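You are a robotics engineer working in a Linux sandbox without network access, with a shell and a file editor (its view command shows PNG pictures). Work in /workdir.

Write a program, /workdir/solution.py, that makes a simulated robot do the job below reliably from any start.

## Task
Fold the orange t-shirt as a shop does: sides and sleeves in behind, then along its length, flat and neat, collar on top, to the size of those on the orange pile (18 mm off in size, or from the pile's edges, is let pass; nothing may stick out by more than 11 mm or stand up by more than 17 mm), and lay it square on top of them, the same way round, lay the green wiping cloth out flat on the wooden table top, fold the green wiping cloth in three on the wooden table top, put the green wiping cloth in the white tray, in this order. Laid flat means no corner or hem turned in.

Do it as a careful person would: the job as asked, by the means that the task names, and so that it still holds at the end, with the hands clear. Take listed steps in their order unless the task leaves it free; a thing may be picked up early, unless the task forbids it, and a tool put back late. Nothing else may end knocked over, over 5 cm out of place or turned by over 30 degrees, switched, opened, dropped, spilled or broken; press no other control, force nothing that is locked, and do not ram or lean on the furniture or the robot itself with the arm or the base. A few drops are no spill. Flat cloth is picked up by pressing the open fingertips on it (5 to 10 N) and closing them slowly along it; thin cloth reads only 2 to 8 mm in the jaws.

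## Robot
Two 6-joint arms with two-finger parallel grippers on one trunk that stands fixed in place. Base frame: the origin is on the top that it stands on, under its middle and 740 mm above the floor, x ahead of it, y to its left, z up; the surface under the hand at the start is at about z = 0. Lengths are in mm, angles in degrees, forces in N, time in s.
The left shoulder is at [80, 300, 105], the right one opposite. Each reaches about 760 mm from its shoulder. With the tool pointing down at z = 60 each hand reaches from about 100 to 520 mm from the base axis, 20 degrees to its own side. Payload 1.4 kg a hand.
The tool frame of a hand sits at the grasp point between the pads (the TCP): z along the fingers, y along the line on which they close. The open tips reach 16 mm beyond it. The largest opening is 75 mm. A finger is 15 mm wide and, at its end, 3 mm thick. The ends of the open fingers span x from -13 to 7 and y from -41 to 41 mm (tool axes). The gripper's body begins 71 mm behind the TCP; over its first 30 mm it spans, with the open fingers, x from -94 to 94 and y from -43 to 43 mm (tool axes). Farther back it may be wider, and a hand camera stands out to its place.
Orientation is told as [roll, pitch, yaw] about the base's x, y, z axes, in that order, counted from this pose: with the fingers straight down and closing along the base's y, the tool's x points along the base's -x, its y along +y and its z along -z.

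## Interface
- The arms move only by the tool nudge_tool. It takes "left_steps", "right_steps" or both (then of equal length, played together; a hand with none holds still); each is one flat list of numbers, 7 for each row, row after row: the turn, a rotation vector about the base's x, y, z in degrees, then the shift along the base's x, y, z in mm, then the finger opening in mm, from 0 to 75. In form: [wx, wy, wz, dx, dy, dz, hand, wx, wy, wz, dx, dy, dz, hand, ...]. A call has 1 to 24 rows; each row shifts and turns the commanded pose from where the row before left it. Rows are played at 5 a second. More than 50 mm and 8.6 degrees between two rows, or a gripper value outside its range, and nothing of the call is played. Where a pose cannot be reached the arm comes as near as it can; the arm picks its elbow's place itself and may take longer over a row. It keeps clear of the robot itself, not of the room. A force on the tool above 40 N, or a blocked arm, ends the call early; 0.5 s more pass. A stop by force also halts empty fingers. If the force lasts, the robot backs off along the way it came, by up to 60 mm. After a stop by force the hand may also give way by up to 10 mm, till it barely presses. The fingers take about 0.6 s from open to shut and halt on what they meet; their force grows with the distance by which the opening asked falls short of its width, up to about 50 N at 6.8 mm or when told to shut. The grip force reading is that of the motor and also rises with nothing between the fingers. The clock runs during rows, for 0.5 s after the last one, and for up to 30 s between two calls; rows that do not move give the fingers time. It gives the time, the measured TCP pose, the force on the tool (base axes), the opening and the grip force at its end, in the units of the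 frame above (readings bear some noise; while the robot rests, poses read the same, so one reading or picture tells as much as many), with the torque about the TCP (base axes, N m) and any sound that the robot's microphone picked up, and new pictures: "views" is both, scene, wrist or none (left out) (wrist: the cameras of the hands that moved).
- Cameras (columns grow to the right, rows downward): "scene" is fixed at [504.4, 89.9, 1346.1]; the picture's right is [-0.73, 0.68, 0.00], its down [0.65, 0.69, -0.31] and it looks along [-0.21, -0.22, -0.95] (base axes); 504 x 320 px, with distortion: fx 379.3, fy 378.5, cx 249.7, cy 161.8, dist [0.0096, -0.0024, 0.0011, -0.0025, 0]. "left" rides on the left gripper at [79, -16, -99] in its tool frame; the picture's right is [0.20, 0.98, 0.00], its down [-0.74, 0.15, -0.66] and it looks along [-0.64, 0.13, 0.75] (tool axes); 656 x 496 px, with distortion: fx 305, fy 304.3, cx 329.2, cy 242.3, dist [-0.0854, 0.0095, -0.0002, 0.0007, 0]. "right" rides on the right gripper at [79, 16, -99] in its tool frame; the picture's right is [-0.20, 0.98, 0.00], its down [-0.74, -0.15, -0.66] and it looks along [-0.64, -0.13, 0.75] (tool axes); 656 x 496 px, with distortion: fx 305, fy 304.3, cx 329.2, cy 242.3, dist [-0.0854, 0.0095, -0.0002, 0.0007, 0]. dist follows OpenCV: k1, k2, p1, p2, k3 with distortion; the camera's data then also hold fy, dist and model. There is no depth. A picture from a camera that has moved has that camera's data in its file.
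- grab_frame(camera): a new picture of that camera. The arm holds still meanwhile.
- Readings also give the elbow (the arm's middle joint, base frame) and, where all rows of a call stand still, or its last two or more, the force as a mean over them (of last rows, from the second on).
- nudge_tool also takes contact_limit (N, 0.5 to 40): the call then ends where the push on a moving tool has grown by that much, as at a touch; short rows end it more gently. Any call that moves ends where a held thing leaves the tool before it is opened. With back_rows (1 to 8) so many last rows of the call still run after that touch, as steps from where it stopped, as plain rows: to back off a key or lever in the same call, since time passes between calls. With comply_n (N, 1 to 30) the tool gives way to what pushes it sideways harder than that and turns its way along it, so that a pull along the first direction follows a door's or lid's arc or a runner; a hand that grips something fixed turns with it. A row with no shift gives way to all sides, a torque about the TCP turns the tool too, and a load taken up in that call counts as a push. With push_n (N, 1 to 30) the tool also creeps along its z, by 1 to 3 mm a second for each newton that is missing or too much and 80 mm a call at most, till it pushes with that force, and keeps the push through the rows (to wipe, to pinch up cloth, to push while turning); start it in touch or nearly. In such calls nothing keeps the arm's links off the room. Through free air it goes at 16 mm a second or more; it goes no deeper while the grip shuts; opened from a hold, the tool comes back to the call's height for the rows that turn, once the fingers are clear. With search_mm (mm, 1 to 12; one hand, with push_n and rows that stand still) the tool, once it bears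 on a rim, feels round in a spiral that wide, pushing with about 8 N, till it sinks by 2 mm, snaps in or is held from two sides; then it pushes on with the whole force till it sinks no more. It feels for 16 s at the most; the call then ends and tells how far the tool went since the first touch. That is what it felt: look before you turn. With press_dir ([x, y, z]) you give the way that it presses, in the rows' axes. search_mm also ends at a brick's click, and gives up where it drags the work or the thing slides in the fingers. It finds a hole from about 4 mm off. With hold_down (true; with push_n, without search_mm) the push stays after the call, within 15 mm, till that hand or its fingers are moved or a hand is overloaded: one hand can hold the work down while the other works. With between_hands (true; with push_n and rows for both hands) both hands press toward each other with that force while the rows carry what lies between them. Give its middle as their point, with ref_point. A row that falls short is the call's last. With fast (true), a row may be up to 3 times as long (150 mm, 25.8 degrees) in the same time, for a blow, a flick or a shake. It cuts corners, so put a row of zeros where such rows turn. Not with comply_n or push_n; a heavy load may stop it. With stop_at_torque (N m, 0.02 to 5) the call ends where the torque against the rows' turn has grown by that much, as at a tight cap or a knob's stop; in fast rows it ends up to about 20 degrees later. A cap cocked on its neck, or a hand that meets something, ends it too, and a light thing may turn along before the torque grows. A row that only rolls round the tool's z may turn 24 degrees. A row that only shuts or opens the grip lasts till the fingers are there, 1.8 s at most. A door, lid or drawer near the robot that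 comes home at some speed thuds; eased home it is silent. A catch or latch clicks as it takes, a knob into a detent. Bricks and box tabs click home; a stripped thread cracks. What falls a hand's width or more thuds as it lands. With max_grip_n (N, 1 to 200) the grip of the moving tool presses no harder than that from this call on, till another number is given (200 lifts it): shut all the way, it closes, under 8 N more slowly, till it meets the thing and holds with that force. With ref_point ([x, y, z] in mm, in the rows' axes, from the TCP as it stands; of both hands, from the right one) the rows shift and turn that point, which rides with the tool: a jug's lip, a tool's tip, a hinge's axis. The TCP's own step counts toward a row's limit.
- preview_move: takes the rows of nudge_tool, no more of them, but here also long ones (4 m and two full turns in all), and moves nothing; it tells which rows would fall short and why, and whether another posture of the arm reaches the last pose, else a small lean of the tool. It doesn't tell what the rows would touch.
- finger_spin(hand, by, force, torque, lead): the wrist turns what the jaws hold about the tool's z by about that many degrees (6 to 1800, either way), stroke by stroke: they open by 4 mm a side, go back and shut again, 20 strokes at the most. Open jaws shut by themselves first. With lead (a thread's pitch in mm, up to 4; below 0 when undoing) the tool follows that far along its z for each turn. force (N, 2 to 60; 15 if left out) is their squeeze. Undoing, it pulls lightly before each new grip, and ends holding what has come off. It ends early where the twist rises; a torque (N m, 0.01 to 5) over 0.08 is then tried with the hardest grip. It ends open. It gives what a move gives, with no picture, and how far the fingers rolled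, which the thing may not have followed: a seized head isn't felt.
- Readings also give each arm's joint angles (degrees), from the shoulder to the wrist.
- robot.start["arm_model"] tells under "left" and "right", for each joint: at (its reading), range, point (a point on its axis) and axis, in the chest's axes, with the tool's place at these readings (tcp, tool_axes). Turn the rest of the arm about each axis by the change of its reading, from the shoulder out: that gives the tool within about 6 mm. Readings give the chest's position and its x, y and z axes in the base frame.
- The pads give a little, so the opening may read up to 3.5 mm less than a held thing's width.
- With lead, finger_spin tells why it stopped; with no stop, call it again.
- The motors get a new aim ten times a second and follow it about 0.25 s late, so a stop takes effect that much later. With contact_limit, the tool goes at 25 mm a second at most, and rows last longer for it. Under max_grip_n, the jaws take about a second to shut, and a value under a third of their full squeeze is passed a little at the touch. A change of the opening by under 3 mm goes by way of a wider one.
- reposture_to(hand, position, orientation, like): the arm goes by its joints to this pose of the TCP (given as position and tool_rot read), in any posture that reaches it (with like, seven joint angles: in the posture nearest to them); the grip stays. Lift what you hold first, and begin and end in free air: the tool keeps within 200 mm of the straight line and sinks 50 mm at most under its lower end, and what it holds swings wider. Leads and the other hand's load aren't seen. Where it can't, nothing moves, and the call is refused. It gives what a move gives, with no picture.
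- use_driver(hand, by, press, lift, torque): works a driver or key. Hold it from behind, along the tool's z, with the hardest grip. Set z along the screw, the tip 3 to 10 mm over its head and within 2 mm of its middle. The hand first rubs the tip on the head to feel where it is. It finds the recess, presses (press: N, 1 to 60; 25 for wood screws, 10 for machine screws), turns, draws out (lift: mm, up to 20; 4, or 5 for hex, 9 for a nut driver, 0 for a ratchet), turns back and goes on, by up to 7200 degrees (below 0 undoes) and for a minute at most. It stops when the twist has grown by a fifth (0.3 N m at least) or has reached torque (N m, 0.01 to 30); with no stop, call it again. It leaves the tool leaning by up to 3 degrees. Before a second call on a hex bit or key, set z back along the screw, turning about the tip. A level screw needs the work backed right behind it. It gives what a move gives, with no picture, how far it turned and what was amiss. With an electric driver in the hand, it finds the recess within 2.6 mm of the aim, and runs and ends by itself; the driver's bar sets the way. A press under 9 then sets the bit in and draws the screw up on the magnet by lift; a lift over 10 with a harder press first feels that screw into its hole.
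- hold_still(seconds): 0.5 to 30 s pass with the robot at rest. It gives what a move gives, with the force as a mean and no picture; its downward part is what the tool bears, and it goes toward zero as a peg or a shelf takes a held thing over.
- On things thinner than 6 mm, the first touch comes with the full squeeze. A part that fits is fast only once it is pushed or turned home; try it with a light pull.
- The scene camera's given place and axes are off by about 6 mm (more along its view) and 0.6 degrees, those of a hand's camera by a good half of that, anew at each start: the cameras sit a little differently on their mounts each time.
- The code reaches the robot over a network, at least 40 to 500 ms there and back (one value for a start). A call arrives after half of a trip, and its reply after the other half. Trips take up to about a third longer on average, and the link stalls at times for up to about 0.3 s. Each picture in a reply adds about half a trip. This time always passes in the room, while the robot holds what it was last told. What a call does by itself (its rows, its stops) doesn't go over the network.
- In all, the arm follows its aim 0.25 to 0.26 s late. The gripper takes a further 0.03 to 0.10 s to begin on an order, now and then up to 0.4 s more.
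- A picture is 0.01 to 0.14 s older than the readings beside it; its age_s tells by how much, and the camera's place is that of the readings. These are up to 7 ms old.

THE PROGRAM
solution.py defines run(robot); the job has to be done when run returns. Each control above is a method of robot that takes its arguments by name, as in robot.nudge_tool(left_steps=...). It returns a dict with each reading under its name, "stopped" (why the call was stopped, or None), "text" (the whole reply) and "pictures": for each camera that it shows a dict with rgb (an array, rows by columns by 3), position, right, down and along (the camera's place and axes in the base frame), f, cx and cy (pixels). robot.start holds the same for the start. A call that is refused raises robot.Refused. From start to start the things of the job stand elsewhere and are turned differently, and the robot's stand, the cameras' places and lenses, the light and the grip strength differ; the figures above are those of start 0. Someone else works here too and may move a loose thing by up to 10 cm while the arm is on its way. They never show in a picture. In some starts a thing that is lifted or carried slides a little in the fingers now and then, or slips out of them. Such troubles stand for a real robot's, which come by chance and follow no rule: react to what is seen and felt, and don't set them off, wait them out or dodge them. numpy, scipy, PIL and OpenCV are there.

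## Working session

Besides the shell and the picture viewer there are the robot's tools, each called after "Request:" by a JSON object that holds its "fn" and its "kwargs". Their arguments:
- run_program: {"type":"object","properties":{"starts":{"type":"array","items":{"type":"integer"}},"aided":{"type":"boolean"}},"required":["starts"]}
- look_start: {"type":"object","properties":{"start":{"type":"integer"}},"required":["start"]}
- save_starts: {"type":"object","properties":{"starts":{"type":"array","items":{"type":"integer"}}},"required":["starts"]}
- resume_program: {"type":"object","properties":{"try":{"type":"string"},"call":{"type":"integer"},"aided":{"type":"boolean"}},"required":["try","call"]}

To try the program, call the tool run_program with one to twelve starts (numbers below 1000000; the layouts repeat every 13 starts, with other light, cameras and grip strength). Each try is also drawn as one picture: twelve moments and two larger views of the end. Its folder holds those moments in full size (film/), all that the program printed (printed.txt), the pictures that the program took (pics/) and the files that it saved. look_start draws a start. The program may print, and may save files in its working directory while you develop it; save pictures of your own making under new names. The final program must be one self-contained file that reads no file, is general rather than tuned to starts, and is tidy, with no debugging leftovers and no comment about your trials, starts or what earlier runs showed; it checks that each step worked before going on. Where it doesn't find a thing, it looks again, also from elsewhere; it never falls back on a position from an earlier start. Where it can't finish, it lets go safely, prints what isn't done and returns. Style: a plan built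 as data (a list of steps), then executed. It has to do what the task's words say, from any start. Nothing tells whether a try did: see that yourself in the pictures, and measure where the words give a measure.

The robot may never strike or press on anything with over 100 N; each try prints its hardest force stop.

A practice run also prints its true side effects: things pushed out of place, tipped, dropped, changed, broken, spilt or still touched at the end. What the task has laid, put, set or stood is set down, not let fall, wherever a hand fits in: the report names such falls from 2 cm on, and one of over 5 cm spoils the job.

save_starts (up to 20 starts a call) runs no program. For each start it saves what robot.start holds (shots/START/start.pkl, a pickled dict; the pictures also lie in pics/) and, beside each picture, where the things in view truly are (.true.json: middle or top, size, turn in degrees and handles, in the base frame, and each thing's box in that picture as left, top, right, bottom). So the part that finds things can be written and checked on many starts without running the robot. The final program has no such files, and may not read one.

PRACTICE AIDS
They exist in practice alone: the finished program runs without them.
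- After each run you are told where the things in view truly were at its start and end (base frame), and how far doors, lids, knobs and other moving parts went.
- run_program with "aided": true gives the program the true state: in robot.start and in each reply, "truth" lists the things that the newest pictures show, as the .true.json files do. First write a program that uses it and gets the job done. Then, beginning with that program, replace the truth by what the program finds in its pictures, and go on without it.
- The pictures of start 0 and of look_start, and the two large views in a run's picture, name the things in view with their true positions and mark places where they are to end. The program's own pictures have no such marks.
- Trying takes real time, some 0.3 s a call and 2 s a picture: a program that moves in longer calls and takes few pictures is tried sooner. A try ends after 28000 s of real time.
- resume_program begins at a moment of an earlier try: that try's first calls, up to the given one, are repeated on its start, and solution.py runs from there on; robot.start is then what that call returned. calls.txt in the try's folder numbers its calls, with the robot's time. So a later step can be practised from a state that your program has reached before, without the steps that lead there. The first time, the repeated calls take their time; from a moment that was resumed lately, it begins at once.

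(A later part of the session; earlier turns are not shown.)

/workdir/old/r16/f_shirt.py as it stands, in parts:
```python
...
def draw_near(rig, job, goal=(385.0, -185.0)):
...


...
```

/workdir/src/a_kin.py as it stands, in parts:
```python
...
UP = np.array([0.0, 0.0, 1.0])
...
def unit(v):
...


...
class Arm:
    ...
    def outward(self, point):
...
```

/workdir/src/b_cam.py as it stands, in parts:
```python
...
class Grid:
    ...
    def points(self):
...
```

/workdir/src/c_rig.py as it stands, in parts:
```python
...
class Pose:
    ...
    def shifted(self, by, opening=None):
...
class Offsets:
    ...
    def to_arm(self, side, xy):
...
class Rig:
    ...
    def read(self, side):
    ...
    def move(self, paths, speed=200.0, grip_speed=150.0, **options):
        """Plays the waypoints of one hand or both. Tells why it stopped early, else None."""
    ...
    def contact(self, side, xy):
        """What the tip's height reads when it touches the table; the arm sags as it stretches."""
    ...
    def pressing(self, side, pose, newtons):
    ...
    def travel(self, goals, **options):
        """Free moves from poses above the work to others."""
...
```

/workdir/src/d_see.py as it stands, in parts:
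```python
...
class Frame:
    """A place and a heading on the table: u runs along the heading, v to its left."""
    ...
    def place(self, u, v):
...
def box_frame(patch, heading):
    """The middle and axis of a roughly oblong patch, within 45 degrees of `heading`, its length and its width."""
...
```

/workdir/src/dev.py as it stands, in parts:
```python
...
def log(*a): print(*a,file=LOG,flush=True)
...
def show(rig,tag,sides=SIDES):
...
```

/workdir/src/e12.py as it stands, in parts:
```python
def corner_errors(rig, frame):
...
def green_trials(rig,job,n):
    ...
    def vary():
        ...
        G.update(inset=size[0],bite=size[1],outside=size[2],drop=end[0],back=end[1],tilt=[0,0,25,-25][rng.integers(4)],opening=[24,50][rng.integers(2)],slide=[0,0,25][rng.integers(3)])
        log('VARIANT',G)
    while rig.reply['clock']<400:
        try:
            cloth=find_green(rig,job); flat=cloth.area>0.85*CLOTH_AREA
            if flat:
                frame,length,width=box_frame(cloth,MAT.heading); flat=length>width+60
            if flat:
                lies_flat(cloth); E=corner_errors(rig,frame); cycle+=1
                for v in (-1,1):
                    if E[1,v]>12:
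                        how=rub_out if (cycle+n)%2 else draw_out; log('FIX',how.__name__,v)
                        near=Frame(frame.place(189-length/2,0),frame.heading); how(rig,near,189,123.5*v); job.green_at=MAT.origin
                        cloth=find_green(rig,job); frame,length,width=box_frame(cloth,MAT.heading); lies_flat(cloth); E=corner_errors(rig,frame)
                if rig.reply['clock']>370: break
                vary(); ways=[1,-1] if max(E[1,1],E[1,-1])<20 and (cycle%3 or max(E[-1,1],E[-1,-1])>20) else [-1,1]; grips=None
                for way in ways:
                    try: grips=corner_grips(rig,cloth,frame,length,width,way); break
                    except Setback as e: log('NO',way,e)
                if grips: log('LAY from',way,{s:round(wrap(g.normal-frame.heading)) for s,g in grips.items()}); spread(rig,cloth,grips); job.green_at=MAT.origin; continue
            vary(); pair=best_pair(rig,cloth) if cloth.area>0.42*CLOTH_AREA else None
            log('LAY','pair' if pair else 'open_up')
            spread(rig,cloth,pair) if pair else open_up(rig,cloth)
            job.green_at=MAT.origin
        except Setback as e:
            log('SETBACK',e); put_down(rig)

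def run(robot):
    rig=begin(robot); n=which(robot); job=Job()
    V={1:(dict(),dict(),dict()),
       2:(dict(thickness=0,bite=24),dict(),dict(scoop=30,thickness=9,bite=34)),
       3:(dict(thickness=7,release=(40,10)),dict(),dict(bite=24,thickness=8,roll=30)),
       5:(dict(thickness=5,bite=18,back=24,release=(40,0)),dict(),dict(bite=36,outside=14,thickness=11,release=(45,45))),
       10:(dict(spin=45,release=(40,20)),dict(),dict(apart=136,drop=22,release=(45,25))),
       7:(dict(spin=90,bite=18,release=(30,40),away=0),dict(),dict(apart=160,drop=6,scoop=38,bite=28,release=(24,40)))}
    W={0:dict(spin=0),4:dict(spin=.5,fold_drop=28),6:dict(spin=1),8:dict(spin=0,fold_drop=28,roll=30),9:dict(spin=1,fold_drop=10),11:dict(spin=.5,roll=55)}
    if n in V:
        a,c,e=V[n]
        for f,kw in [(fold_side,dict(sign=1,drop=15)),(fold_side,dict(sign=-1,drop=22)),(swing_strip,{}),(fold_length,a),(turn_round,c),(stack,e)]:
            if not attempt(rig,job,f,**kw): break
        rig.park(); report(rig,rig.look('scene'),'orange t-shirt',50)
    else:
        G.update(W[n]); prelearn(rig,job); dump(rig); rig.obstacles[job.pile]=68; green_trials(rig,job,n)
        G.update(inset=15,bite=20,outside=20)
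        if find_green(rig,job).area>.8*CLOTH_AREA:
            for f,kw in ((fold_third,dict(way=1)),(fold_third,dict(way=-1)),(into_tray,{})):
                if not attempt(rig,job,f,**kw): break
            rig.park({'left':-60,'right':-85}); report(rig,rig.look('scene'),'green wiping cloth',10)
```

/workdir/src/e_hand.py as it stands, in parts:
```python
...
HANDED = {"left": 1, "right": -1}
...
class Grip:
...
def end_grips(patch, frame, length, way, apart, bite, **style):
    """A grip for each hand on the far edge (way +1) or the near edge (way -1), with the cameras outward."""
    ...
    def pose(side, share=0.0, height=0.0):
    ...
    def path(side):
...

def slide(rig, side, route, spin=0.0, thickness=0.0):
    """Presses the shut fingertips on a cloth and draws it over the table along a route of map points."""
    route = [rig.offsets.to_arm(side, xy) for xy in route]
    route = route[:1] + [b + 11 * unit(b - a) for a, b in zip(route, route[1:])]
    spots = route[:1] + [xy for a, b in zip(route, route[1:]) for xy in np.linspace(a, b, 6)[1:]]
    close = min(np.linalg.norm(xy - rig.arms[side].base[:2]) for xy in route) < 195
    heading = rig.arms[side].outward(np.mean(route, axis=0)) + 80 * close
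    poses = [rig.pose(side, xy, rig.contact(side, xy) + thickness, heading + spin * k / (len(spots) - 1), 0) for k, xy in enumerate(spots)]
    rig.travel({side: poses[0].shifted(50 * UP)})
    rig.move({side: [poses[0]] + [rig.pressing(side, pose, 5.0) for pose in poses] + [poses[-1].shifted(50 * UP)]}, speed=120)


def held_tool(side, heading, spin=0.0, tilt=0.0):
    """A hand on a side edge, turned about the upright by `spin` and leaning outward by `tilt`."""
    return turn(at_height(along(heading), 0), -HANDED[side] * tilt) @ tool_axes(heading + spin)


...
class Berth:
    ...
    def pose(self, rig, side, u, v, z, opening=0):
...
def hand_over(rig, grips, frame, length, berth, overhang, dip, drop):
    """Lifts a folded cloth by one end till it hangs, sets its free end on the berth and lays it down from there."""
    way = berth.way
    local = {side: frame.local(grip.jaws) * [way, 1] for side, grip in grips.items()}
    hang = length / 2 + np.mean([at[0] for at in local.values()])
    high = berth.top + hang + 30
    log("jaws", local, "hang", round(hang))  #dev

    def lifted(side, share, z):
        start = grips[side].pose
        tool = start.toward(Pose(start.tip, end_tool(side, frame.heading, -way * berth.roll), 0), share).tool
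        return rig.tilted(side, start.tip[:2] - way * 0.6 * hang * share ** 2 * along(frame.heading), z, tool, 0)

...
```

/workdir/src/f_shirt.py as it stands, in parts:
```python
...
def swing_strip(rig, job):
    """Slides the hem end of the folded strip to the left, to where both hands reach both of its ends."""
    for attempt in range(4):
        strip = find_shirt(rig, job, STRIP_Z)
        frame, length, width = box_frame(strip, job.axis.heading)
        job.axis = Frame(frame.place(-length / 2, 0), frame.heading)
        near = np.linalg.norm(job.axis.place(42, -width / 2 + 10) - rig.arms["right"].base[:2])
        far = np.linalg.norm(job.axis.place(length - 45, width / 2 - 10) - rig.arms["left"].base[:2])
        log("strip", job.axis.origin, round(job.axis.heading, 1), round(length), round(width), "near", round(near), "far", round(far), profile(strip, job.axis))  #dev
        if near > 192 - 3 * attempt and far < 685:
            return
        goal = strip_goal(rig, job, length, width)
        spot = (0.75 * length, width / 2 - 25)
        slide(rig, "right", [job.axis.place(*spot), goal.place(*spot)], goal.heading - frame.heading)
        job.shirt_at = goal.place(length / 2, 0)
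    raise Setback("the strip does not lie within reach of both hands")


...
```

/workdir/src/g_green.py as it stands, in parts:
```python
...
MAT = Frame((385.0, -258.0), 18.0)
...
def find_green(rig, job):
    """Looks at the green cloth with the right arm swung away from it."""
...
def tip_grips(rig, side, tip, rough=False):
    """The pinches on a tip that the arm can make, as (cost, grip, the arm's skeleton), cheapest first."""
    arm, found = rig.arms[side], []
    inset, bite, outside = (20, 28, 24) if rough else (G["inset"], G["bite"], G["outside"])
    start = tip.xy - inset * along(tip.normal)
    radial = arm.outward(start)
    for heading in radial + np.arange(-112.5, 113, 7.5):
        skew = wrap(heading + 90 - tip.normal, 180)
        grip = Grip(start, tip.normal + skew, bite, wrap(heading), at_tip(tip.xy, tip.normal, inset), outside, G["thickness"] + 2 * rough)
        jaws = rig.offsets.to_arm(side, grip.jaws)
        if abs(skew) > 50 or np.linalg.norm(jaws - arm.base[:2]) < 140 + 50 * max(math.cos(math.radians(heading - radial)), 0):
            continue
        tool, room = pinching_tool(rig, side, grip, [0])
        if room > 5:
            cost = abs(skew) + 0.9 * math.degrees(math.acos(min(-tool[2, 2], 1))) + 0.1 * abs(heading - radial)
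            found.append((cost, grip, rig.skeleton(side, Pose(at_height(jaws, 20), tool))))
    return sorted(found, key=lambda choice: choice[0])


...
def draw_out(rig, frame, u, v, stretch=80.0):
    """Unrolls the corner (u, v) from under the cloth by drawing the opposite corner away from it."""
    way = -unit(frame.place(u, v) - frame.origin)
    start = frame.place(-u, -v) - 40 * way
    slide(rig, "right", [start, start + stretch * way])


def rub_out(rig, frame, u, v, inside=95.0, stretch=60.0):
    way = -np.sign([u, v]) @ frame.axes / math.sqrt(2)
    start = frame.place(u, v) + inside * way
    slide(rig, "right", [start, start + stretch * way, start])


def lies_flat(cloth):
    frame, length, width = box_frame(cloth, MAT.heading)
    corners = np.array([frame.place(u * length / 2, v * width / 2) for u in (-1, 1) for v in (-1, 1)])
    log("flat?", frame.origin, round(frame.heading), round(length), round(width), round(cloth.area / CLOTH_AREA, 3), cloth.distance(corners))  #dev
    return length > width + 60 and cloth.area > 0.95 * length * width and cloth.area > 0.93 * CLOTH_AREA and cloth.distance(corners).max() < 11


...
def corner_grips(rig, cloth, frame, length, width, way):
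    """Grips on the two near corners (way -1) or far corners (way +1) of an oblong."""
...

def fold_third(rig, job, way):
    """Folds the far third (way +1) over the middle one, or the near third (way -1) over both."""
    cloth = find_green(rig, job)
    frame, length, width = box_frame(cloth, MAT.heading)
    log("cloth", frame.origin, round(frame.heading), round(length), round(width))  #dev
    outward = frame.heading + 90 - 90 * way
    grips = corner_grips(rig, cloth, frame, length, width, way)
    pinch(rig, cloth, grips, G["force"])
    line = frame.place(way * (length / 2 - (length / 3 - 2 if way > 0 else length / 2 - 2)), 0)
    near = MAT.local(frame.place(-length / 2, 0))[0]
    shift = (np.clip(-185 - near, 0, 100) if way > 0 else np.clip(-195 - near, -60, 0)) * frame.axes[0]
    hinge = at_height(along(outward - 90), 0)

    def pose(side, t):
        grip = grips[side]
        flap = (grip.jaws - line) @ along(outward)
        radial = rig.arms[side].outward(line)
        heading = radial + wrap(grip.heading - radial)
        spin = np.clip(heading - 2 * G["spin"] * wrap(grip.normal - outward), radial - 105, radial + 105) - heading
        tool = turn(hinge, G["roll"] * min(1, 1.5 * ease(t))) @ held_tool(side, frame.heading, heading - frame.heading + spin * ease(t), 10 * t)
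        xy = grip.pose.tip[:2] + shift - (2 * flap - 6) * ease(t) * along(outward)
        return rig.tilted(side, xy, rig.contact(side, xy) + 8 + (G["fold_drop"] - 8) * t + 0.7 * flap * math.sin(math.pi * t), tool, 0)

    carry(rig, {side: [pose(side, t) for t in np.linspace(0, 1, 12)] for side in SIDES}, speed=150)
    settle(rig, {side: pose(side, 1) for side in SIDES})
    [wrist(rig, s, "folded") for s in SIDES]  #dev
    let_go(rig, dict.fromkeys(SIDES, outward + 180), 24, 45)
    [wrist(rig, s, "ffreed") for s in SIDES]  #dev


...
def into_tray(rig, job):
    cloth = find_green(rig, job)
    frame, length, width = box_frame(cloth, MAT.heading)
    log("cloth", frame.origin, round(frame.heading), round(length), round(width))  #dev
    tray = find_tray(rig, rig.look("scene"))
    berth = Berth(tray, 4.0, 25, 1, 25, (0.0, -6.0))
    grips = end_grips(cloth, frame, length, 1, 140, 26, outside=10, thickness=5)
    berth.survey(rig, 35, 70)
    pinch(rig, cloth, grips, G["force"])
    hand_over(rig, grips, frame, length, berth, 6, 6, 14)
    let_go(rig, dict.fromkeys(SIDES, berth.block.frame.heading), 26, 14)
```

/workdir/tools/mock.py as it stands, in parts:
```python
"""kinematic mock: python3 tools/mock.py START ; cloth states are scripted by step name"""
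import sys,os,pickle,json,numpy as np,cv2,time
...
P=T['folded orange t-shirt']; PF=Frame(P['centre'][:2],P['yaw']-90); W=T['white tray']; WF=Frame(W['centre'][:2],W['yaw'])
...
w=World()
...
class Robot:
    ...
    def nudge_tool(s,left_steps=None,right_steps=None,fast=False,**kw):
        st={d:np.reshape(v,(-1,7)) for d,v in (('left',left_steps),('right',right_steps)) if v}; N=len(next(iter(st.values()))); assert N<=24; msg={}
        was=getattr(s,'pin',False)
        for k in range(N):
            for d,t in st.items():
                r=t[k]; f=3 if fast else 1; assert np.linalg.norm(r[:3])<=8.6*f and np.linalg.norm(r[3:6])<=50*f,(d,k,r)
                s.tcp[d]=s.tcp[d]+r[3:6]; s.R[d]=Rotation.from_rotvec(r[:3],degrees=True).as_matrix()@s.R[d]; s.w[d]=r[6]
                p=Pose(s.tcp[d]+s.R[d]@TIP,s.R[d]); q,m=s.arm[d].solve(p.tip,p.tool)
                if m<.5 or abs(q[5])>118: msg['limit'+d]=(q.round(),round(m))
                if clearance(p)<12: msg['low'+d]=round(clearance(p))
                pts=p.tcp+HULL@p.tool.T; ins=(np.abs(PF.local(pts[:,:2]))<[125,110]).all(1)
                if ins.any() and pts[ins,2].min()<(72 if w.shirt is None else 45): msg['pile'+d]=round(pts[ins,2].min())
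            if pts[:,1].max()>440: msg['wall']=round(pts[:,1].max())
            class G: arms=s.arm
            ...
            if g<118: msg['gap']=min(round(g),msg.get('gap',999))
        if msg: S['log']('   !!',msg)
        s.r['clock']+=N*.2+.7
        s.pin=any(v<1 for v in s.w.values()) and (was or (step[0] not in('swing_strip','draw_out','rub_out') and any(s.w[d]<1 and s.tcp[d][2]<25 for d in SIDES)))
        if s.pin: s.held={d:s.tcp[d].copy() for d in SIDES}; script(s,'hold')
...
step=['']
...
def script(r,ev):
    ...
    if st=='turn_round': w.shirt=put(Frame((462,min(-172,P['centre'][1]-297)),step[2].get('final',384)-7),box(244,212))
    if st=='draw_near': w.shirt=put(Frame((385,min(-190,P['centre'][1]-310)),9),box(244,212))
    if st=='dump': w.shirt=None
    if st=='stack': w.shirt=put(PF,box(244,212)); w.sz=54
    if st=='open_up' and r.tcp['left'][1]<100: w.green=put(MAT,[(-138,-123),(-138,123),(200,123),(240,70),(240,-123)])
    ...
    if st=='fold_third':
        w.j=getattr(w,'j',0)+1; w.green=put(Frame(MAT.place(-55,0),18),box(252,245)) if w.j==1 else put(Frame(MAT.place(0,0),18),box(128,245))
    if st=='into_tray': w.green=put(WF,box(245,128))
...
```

```bash
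cd /workdir; python3 - <<'E'
import re
def sub(path, a, b, n=1):
    s=open(path).read(); assert s.count(a)>=1, (path,a); open(path,'w').write(s.replace(a,b))
s=open('src/e_hand.py').read()
i=s.index('def slide('); j=s.index('def held_tool')
s=s[:i]+'''def slide(rig, routes, spin=0.0):
    """Presses shut fingertips on a cloth and draws it over the table, each hand along its route of map points."""
    paths = {}
    for side, route in routes.items():
        route = [rig.offsets.to_arm(side, xy) for xy in route]
        route = route[:1] + [b + 11 * unit(b - a) for a, b in zip(route, route[1:])]
        spots = route[:1] + [xy for a, b in zip(route, route[1:]) for xy in np.linspace(a, b, 6)[1:]]
        close = min(np.linalg.norm(xy - rig.arms[side].base[:2]) for xy in route) < 195
        heading = rig.arms[side].outward(np.mean(route, axis=0)) + 80 * close
        poses = [rig.pose(side, xy, rig.contact(side, xy), heading + spin * k / (len(spots) - 1), 0) for k, xy in enumerate(spots)]
        paths[side] = [poses[0].shifted(50 * UP), poses[0]] + [rig.pressing(side, pose, 5.0) for pose in poses] + [poses[-1].shifted(50 * UP)]
    rig.travel({side: path[0] for side, path in paths.items()})
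    rig.move({side: path[1:] for side, path in paths.items()}, speed=120)
    show(rig, "slid", routes)  #dev


'''+s[j:]
s=s.replace('''    way = berth.way
    local = {side: frame.local(grip.jaws) * [way, 1] for side, grip in grips.items()}
''','''    way, end = berth.way, np.sign(frame.local(grips["left"].jaws)[0])
    local = {side: frame.local(grip.jaws) * [end, 1] for side, grip in grips.items()}
''').replace('start.tip[:2] - way * 0.6 * hang','start.tip[:2] - end * 0.6 * hang')
open('src/e_hand.py','w').write(s)
sub('src/f_shirt.py','slide(rig, "right", [job.axis.place(*spot), goal.place(*spot)], goal.heading - frame.heading)','slide(rig, {"right": [job.axis.place(*spot), goal.place(*spot)]}, goal.heading - frame.heading)')
sub('src/g_green.py','slide(rig, "right", [start, start + stretch * way])','slide(rig, {"right": [start, start + stretch * way]})')
sub('src/g_green.py','slide(rig, "right", [start, start + stretch * way, start])','slide(rig, {"right": [start, start + stretch * way, start]})')
sub('src/g_green.py','''def lies_flat(''','''def draw_near(rig, job, near):
    """Both hands press on the near end of the cloth and draw it along the mat till that end lies at u = near."""
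    frame, length, width = box_frame(find_green(rig, job), MAT.heading)
    u, v = MAT.local(frame.place(-length / 2, 0))
    log("draw near", round(u), round(v), round(frame.heading), round(length), round(width))  #dev
    if u > near + 20:
        most = 0.35 * (u - near)
        goal = Frame(MAT.place(near, v - np.clip(v, -most, most)), frame.heading + np.clip(MAT.heading - frame.heading, -5, 5))
        slide(rig, {side: [frame.place(42 - length / 2, sign * (width / 2 - 38)), goal.place(42, sign * (width / 2 - 38))]
                    for side, sign in HANDED.items()})


def lies_flat(''')
sub('src/g_green.py','''    for heading in radial + np.arange(-112.5, 113, 7.5):''','''    if side == "left" and np.linalg.norm(start - rig.arms["right"].base[:2]) < 150:
        return found
    for heading in radial + np.arange(-112.5, 113, 7.5):''')
sub('src/g_green.py','''def fold_third(rig, job, way):
    """Folds the far third (way +1) over the middle one, or the near third (way -1) over both."""''','''def fold_third(rig, job, way, parts):
    """Folds the near end (way -1) or far end (way +1) over, as one of so many parts."""''')
sub('src/g_green.py','''    line = frame.place(way * (length / 2 - (length / 3 - 2 if way > 0 else length / 2 - 2)), 0)
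    near = MAT.local(frame.place(-length / 2, 0))[0]
    shift = (np.clip(-185 - near, 0, 100) if way > 0 else np.clip(-195 - near, -60, 0)) * frame.axes[0]
''','''    line = frame.place(way * (length / 2 - length / parts + 2), 0)
    near = MAT.local(frame.place(-length / 2, 0))[0]
    shift = (way < 0) * np.clip(-185 - near, -140, 0) * frame.axes[0]
''')
sub('src/g_green.py','grips = end_grips(cloth, frame, length, 1, 140, 26, outside=10, thickness=5)','grips = end_grips(cloth, frame, length, -1, 140, 28, outside=10, thickness=5)')
s=open('src/e12.py').read()
i=s.index('                lies_flat(cloth); E=corner'); j=s.index('                if grips: log(')
s=s[:i]+'''                lies_flat(cloth); E=corner_errors(rig,frame); cycle+=1
                bad=[v for v in (-1,1) if E[1,v]>12]
                for how in [[draw_near,rub_out],[rub_out,draw_near],[draw_out,rub_out]][(cycle+n)%3]:
                    if not bad: break
                    near=Frame(frame.place(189-length/2,0),frame.heading); log('FIX',how.__name__,bad[0])
                    how(rig,job,-190) if how is draw_near else how(rig,near,189,123.5*bad[0]); job.green_at=MAT.origin
                    cloth=find_green(rig,job); frame,length,width=box_frame(cloth,MAT.heading); lies_flat(cloth); E=corner_errors(rig,frame)
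                    bad=[v for v in (-1,1) if E[1,v]>12]
                if rig.reply['clock']>370: break
                vary(); grips=None
                for way in (-1,1):
                    try: grips=corner_grips(rig,cloth,frame,length,width,way); break
                    except Setback as e: log('NO',way,e)
'''+s[j:]
s=s.replace("for f,kw in ((fold_third,dict(way=1)),(fold_third,dict(way=-1)),(into_tray,{})):",
"second=[(draw_near,dict(near=-135)),(fold_third,dict(way=1,parts=2))] if n in (0,6,9) else [(fold_third,dict(way=-1,parts=2))]\n            for f,kw in [(fold_third,dict(way=-1,parts=3))]+second+[(into_tray,{})]:")
s=s.replace("W={0:dict(spin=0),4:dict(spin=.5,fold_drop=28),6:dict(spin=1),8:dict(spin=0,fold_drop=28,roll=30),9:dict(spin=1,fold_drop=10),11:dict(spin=.5,roll=55)}",
"W={0:dict(spin=0),4:dict(spin=.5,fold_drop=28),6:dict(spin=1),8:dict(spin=0,fold_drop=28,roll=30),9:dict(spin=.5,fold_drop=10),11:dict(spin=1,roll=55)}")
open('src/e12.py','w').write(s)
s=open('tools/mock.py').read()
s=s.replace("('swing_strip','draw_out','rub_out')","('swing_strip','draw_out','rub_out','draw_near')")
s=s.replace("    if st=='draw_near': w.shirt=put(Frame((385,min(-190,P['centre'][1]-310)),9),box(244,212))\n","""    if st=='draw_near':
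        near=step[2].get('near',step[1][-1]); w.green=w.green+(near-MAT.local(w.green)[:,0].min())*MAT.axes[0]
""")
s=s.replace("w.green=put(Frame(MAT.place(-55,0),18),box(252,245)) if w.j==1 else put(Frame(MAT.place(0,0),18),box(128,245))","w.green=put(Frame(MAT.place(66,0),18),box(252,245)) if w.j==1 else put(Frame(MAT.place(0 if step[2]['way']<0 else -72,0),18),box(128,245))")
open('tools/mock.py','w').write(s)
E
tools/build.sh a_kin.py b_cam.py c_rig.py d_see.py e_hand.py f_shirt.py g_green.py dev.py e12.py; time python3 tools/mock.py 9; grep -v '^reg\|^edge\|^green\|^flat\|^taut' /tmp/mock/log.txt | sed 's/ err\[[^]]*\]//g; s/ rot\[[^]]*\]//g; s/ F\[[^]]*\]//g' | cut -c1-170 | tail -95
```

```text
built
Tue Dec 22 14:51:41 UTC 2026
clock 480.1000000000007 cpu 13.984709939
>> draw_near
draw near -139 0 18 381 247
215 slid     t=313.8 |l [ 206.2 -226.8   57. ] w2.5 |r [ 259.2 -386.9   52.8] w2.5 
FIX rub_out -1
>> rub_out
219 slid     t=322.1 |r [ 524.  -278.4   55.6] w2.5 
VARIANT {'inset': 15, 'bite': 20, 'outside': 20, 'force': 7.0, 'thickness': 4.0, 'drop': 8, 'back': 20, 'tilt': -25, 'opening': 24, 'slide': 25, 'spin': 0.5, 'roll': 45.0
LAY from -1 {'left': 138, 'right': -132}
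>> spread
222 above    t=326.3 |l [ 182.4 -207.8   51.8] w40.0 |r [ 247.9 -415.1   46.8] w40.0 
226 press    t=328.5 |l [ 177.3 -189.8    2. ] w40.0 |r [ 248.1 -418.6    2. ] w40.0 
227 shut     t=330.6 |l [ 191.8 -191.3    2. ] w2.5 |r [ 255.5 -404.6    2. ] w2.5 
228 held     t=331.7 |l [ 200.8 -213.4   14.7] w2.5 |r [ 256.7 -399.3   10.8] w2.5 
229 carry    t=335.6 |l [ 179.5 -203.6  388. ] w2.5 |r [ 265.9 -385.9  414.7] w2.5 
230 carry    t=336.7 |l [ 179.5 -203.6  388. ] w2.5 |r [ 249.7 -401.2  394.2] w2.5 
231 carry    t=337.6 |l [ 179.5 -203.6  388. ] w2.5 |r [ 247.5 -412.8  388. ] w2.5 
232 carry    t=338.5 |l [ 179.5 -203.5  388. ] w2.5 |r [ 247.5 -412.8  388. ] w2.5 
233 carry    t=339.4 |l [ 179.5 -203.5  388. ] w2.5 |r [ 247.5 -412.7  388. ] w2.5 
234 carry    t=344.5 |l [545.3 -90.8  58.1] w2.5 |r [ 612.1 -296.2   18.8] w2.5 
237 free     t=346.6 |l [559.4 -63.1 113.1] w24.0 |r [ 639.7 -310.3   73.8] w24.0 
FIX rub_out -1
>> rub_out
243 slid     t=355.3 |r [ 575.  -261.7   56.4] w2.5 
FIX draw_near -1
>> draw_near
draw near -139 0 18 381 247
248 slid     t=363.2 |l [ 206.2 -226.8   57. ] w2.5 |r [ 259.2 -386.9   52.8] w2.5 
VARIANT {'inset': 18, 'bite': 24, 'outside': 24, 'force': 7.0, 'thickness': 4.0, 'drop': 18, 'back': 20, 'tilt': 0, 'opening': 50, 'slide': 25, 'spin': 0.5, 'roll': 45.0,
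LAY from -1 {'left': 138, 'right': -139}
>> spread
251 above    t=367.4 |l [ 185.1 -209.2   52.5] w48.0 |r [ 249.2 -412.4   46.8] w48.0 
255 press    t=369.6 |l [ 180.  -190.8    2. ] w48.0 |r [ 249.1 -415.9    2. ] w48.0 
256 shut     t=371.9 |l [ 197.9 -193.8    2. ] w2.5 |r [ 259.5 -399.4    2. ] w2.5 
257 held     t=373.0 |l [ 207.2 -215.9   14.8] w2.5 |r [ 262.3 -394.4   10.8] w2.5 
258 carry    t=376.9 |l [ 179.5 -203.7  388. ] w2.5 |r [ 271.2 -377.4  421.9] w2.5 
259 carry    t=378.0 |l [ 179.5 -203.6  388. ] w2.5 |r [ 255.3 -393.6  402.1] w2.5 
260 carry    t=378.9 |l [ 179.5 -203.6  388. ] w2.5 |r [ 245.9 -407.9  388. ] w2.5 
261 carry    t=379.8 |l [ 179.5 -203.6  388. ] w2.5 |r [ 247.5 -412.8  388. ] w2.5 
262 carry    t=380.7 |l [ 179.5 -203.5  388. ] w2.5 |r [ 247.5 -412.8  388. ] w2.5 
263 carry    t=385.8 |l [545.3 -90.8  28.8] w2.5 |r [ 612.1 -296.2   28.8] w2.5 
266 free     t=388.5 |l [559.4 -63.1  83.8] w50.0 |r [ 639.7 -310.3   83.8] w50.0 
FIX draw_out -1
>> draw_out
272 slid     t=397.8 |r [ 164.3 -170.2   52.5] w2.5 
FIX rub_out -1
>> rub_out
276 slid     t=408.7 |r [ 498.  -240.8   55.3] w2.5 
STEP fold_third {'way': -1, 'parts': 3} call 279
>> fold_third
cloth [ 357.5 -220.3] 18 382 247
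   !! {'gap': 118}
281 above    t=412.9 |l [ 156.2 -173.9   49.7] w40.00000000000001 |r [ 223.9 -377.3   46.5] w40.00000000000001 
   !! {'gap': 117}
   !! {'gap': 117}
285 press    t=415.1 |l [ 152.4 -158.8    2. ] w40.00000000000001 |r [ 220.8 -381.2    2. ] w40.00000000000001 
   !! {'gap': 116}
286 shut     t=417.2 |l [ 165.8 -160.3    2. ] w2.5 |r [ 231.7 -370.     2. ] w2.5 
   !! {'gap': 115}
287 held     t=418.1 |l [ 174.2 -177.9   14. ] w2.5 |r [ 238.3 -366.3   10.6] w2.5 
   !! {'gap': 111}
288 carry    t=422.2 |l [ 352.6 -119.4   31. ] w2.5 |r [ 410.1 -309.9   14. ] w2.5 
   !! {'pileleft': 72}
291 free     t=424.3 |l [ 401.  -103.5   86. ] w24.0 |r [ 458.6 -294.    69. ] w24.0 
STEP draw_near {'near': -135} call 293
>> draw_near
draw near -63 1 18 259 246
297 slid     t=431.8 |l [ 260.  -209.3   57. ] w2.5 |r [ 311.7 -369.8   53.1] w2.5 
STEP fold_third {'way': 1, 'parts': 2} call 297
>> fold_third
cloth [ 376.3 -259.7] 18 258 246
300 above    t=437.2 |l [ 447.7 -120.9   52.8] w40.0 |r [ 517.2 -328.5   49.8] w40.0 
304 press    t=439.4 |l [ 433.1 -102.6    2. ] w40.0 |r [ 511.3 -332.6    2. ] w40.0 
305 shut     t=441.5 |l [ 419.4 -112.6    2. ] w2.5 |r [ 500.8 -324.4    2. ] w2.5 
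306 held     t=442.6 |l [ 437.2 -136.8   15.5] w2.5 |r [ 501.2 -320.6   13.3] w2.5 
   !! {'gap': 77, 'lowright': -1}
307 carry    t=447.1 |l [ 255.6 -196.3   16.7] w2.5 |r [ 297.1 -380.8    2. ] w2.5 
   !! {'lowright': -1, 'gap': 76}
308 carry    t=448.0 |l [ 255.6 -196.3   16.7] w2.5 |r [ 312.1 -381.8    2. ] w2.5 
   !! {'lowright': -4, 'gap': 37}
311 free     t=449.9 |l [ 207.2 -212.2   71.7] w24.0 |r [ 253.9 -392.3   47.7] w24.0 
STEP into_tray {} call 313
>> into_tray
cloth [ 317.  -279.3] 18 134 246
318 survey   t=456.0 |l [273.6 286.1  76.8] w70.0 |r [272.8 147.1  80.1] w70.0 
block [241.  227.7  -0.1] []
322 above    t=459.2 |l [ 243.3 -229.7   52.5] w38.0 |r [ 272.9 -364.1   46.3] w38.0 
326 press    t=462.2 |l [ 235.2 -214.6    2. ] w38.0 |r [ 265.8 -365.7    2. ] w38.0 
327 shut     t=464.5 |l [ 249.1 -204.9    2. ] w2.5 |r [ 275.4 -359.3    2. ] w2.5 
328 held     t=465.8 |l [ 261.1 -225.8   15.3] w2.5 |r [ 290.9 -359.8    8.3] w2.5 
jaws {'left': array([36.5, 70. ]), 'right': array([ 37.6, -70. ])} hang 104
329 carry    t=468.5 |l [ 320.3 -206.4  137.9] w2.5 |r [ 363.3 -338.4  137.9] w2.5 
first 18.0
333 carry    t=472.0 |l [190.6 289.9 126.2] w2.5 |r [191.3 149.9 129.6] w2.5 
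334 carry    t=474.9 |l [276.5 289.8  20.8] w2.5 |r [277.1 149.8  24.2] w2.5 
338 free     t=477.0 |l [296.5 289.8  75.8] w26.0 |r [297.1 149.8  79.2] w26.0 
real	0m14.086s
user	0m13.747s
sys	0m0.882s
```

```bash
cd /workdir; sed -i 's/tool = turn(hinge, G\["roll"\] \* min/tool = turn(hinge, (G["roll"] if way < 0 else 15) * min/' src/g_green.py; sed -i 's/near=-135/near=-115/' src/e12.py; tools/build.sh a_kin.py b_cam.py c_rig.py d_see.py e_hand.py f_shirt.py g_green.py dev.py e12.py; for n in 6 8; do python3 tools/mock.py $n; grep -c '!!' /tmp/mock/log.txt; grep -v '^reg\|^edge\|^green\|^flat\|^taut' /tmp/mock/log.txt | sed 's/ err\[[^]]*\]//g; s/ rot\[[^]]*\]//g; s/ F\[[^]]*\]//g' | cut -c1-150 | sed -n '/STEP fold_third/,$p' | grep -v 'above\|press\|shut'; done
```

```text
built
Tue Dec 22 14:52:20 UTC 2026
clock 479.0000000000005 cpu 15.624459327
30
STEP fold_third {'way': -1, 'parts': 3} call 276
>> fold_third
cloth [ 356.5 -221.8] 18 380 245
   !! {'gap': 117}
   !! {'gap': 117}
   !! {'gap': 117}
   !! {'gap': 116}
   !! {'gap': 115}
284 held     t=412.8 |l [ 174.1 -177.6   14. ] w2.5 |r [ 237.9 -366.7   10.6] w2.5 
   !! {'gap': 112}
285 carry    t=418.1 |l [ 351.4 -121.4   24.4] w2.5 |r [ 408.2 -312.7   22. ] w2.5 
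288 free     t=420.2 |l [ 400.  -105.9   79.4] w24.0 |r [ 456.8 -297.2   77. ] w24.0 
STEP draw_near {'near': -115} call 290
>> draw_near
draw near -63 -1 18 257 244
294 slid     t=427.9 |l [ 279.1 -204.7   57. ] w2.5 |r [ 330.7 -363.1   53.3] w2.5 
STEP fold_third {'way': 1, 'parts': 2} call 294
>> fold_third
cloth [ 395.5 -254.6] 18 259 245
   !! {'lowleft': 10}
303 held     t=438.7 |l [ 456.  -131.2   15.7] w2.5 |r [ 519.4 -315.6   13.5] w2.5 
304 carry    t=443.6 |l [ 278.  -188.8   24.8] w2.5 |r [ 323.4 -378.    18.2] w2.5 
305 carry    t=444.5 |l [ 278.  -188.8   24.8] w2.5 |r [ 335.6 -375.1   18.2] w2.5 
   !! {'gap': 117}
308 free     t=446.6 |l [ 229.5 -204.4   79.8] w24.0 |r [ 282.1 -390.9   72.2] w24.0 
STEP into_tray {} call 310
>> into_tray
cloth [ 316.7 -281.1] 17 136 245
315 survey   t=454.5 |l [289.  322.3  76.9] w70.0 |r [283.4 183.2  80.7] w70.0 
block [250.9 270.8  -2.1] []
325 held     t=464.3 |l [ 261.2 -225.1   15.3] w2.5 |r [ 291.9 -359.2    8.4] w2.5 
jaws {'left': array([37.2, 70. ]), 'right': array([ 35.9, -70. ])} hang 105
326 carry    t=467.0 |l [ 321.2 -206.6  138.7] w2.5 |r [ 364.1 -338.8  138.7] w2.5 
first -6.0
330 carry    t=470.9 |l [183.6 334.4 142.2] w2.5 |r [173.3 193.8 144.9] w2.5 
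331 carry    t=473.6 |l [290.4 329.8  20.9] w2.5 |r [283.8 189.7  24.8] w2.5 
335 free     t=475.7 |l [310.4 329.1  75.9] w26.0 |r [303.8 188.9  79.8] w26.0 
clock 459.1000000000007 cpu 15.544319810000001
29
STEP fold_third {'way': -1, 'parts': 3} call 278
>> fold_third
cloth [ 383.  -258.8] 18 382 244
286 held     t=409.5 |l [ 200.7 -213.5   14.7] w2.5 |r [ 256.7 -399.7   10.8] w2.5 
287 carry    t=412.8 |l [ 378.3 -156.4   35.2] w2.5 |r [ 438.6 -341.1   32.4] w2.5 
290 free     t=414.9 |l [ 426.9 -140.7   90.2] w24.0 |r [ 487.2 -325.4   87.4] w24.0 
STEP fold_third {'way': -1, 'parts': 2} call 292
>> fold_third
cloth [ 448.2 -237.4] 18 257 245
301 held     t=424.5 |l [ 324.2 -174.3   14.9] w2.5 |r [ 382.4 -359.9   11.8] w2.5 
302 carry    t=428.4 |l [ 386.3 -153.8   35.2] w2.5 |r [ 448.5 -338.1   32.5] w2.5 
305 free     t=430.5 |l [ 434.7 -137.8   90.2] w24.0 |r [ 496.9 -322.1   87.5] w24.0 
STEP into_tray {} call 307
>> into_tray
cloth [ 385.3 -256.5] 18 134 245
312 survey   t=436.4 |l [274.5 286.8  76.8] w70.0 |r [276.2 147.7  80.1] w70.0 
block [240.2 228.4  -0. ] []
322 held     t=445.0 |l [ 329.2 -202.4   15.4] w2.5 |r [ 366.8 -334.6   10.3] w2.5 
jaws {'left': array([35.7, 70. ]), 'right': array([ 37.1, -70. ])} hang 103
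323 carry    t=447.5 |l [ 388.2 -183.3  137.3] w2.5 |r [ 430.9 -314.2  137.3] w2.5 
first 18.0
327 carry    t=451.0 |l [190.3 289.9 125.6] w2.5 |r [191.  149.6 128.9] w2.5 
328 carry    t=453.9 |l [275.6 289.9  20.8] w2.5 |r [276.3 149.5  24.1] w2.5 
332 free     t=456.0 |l [295.6 289.9  75.8] w26.0 |r [296.3 149.5  79.1] w26.0 
```

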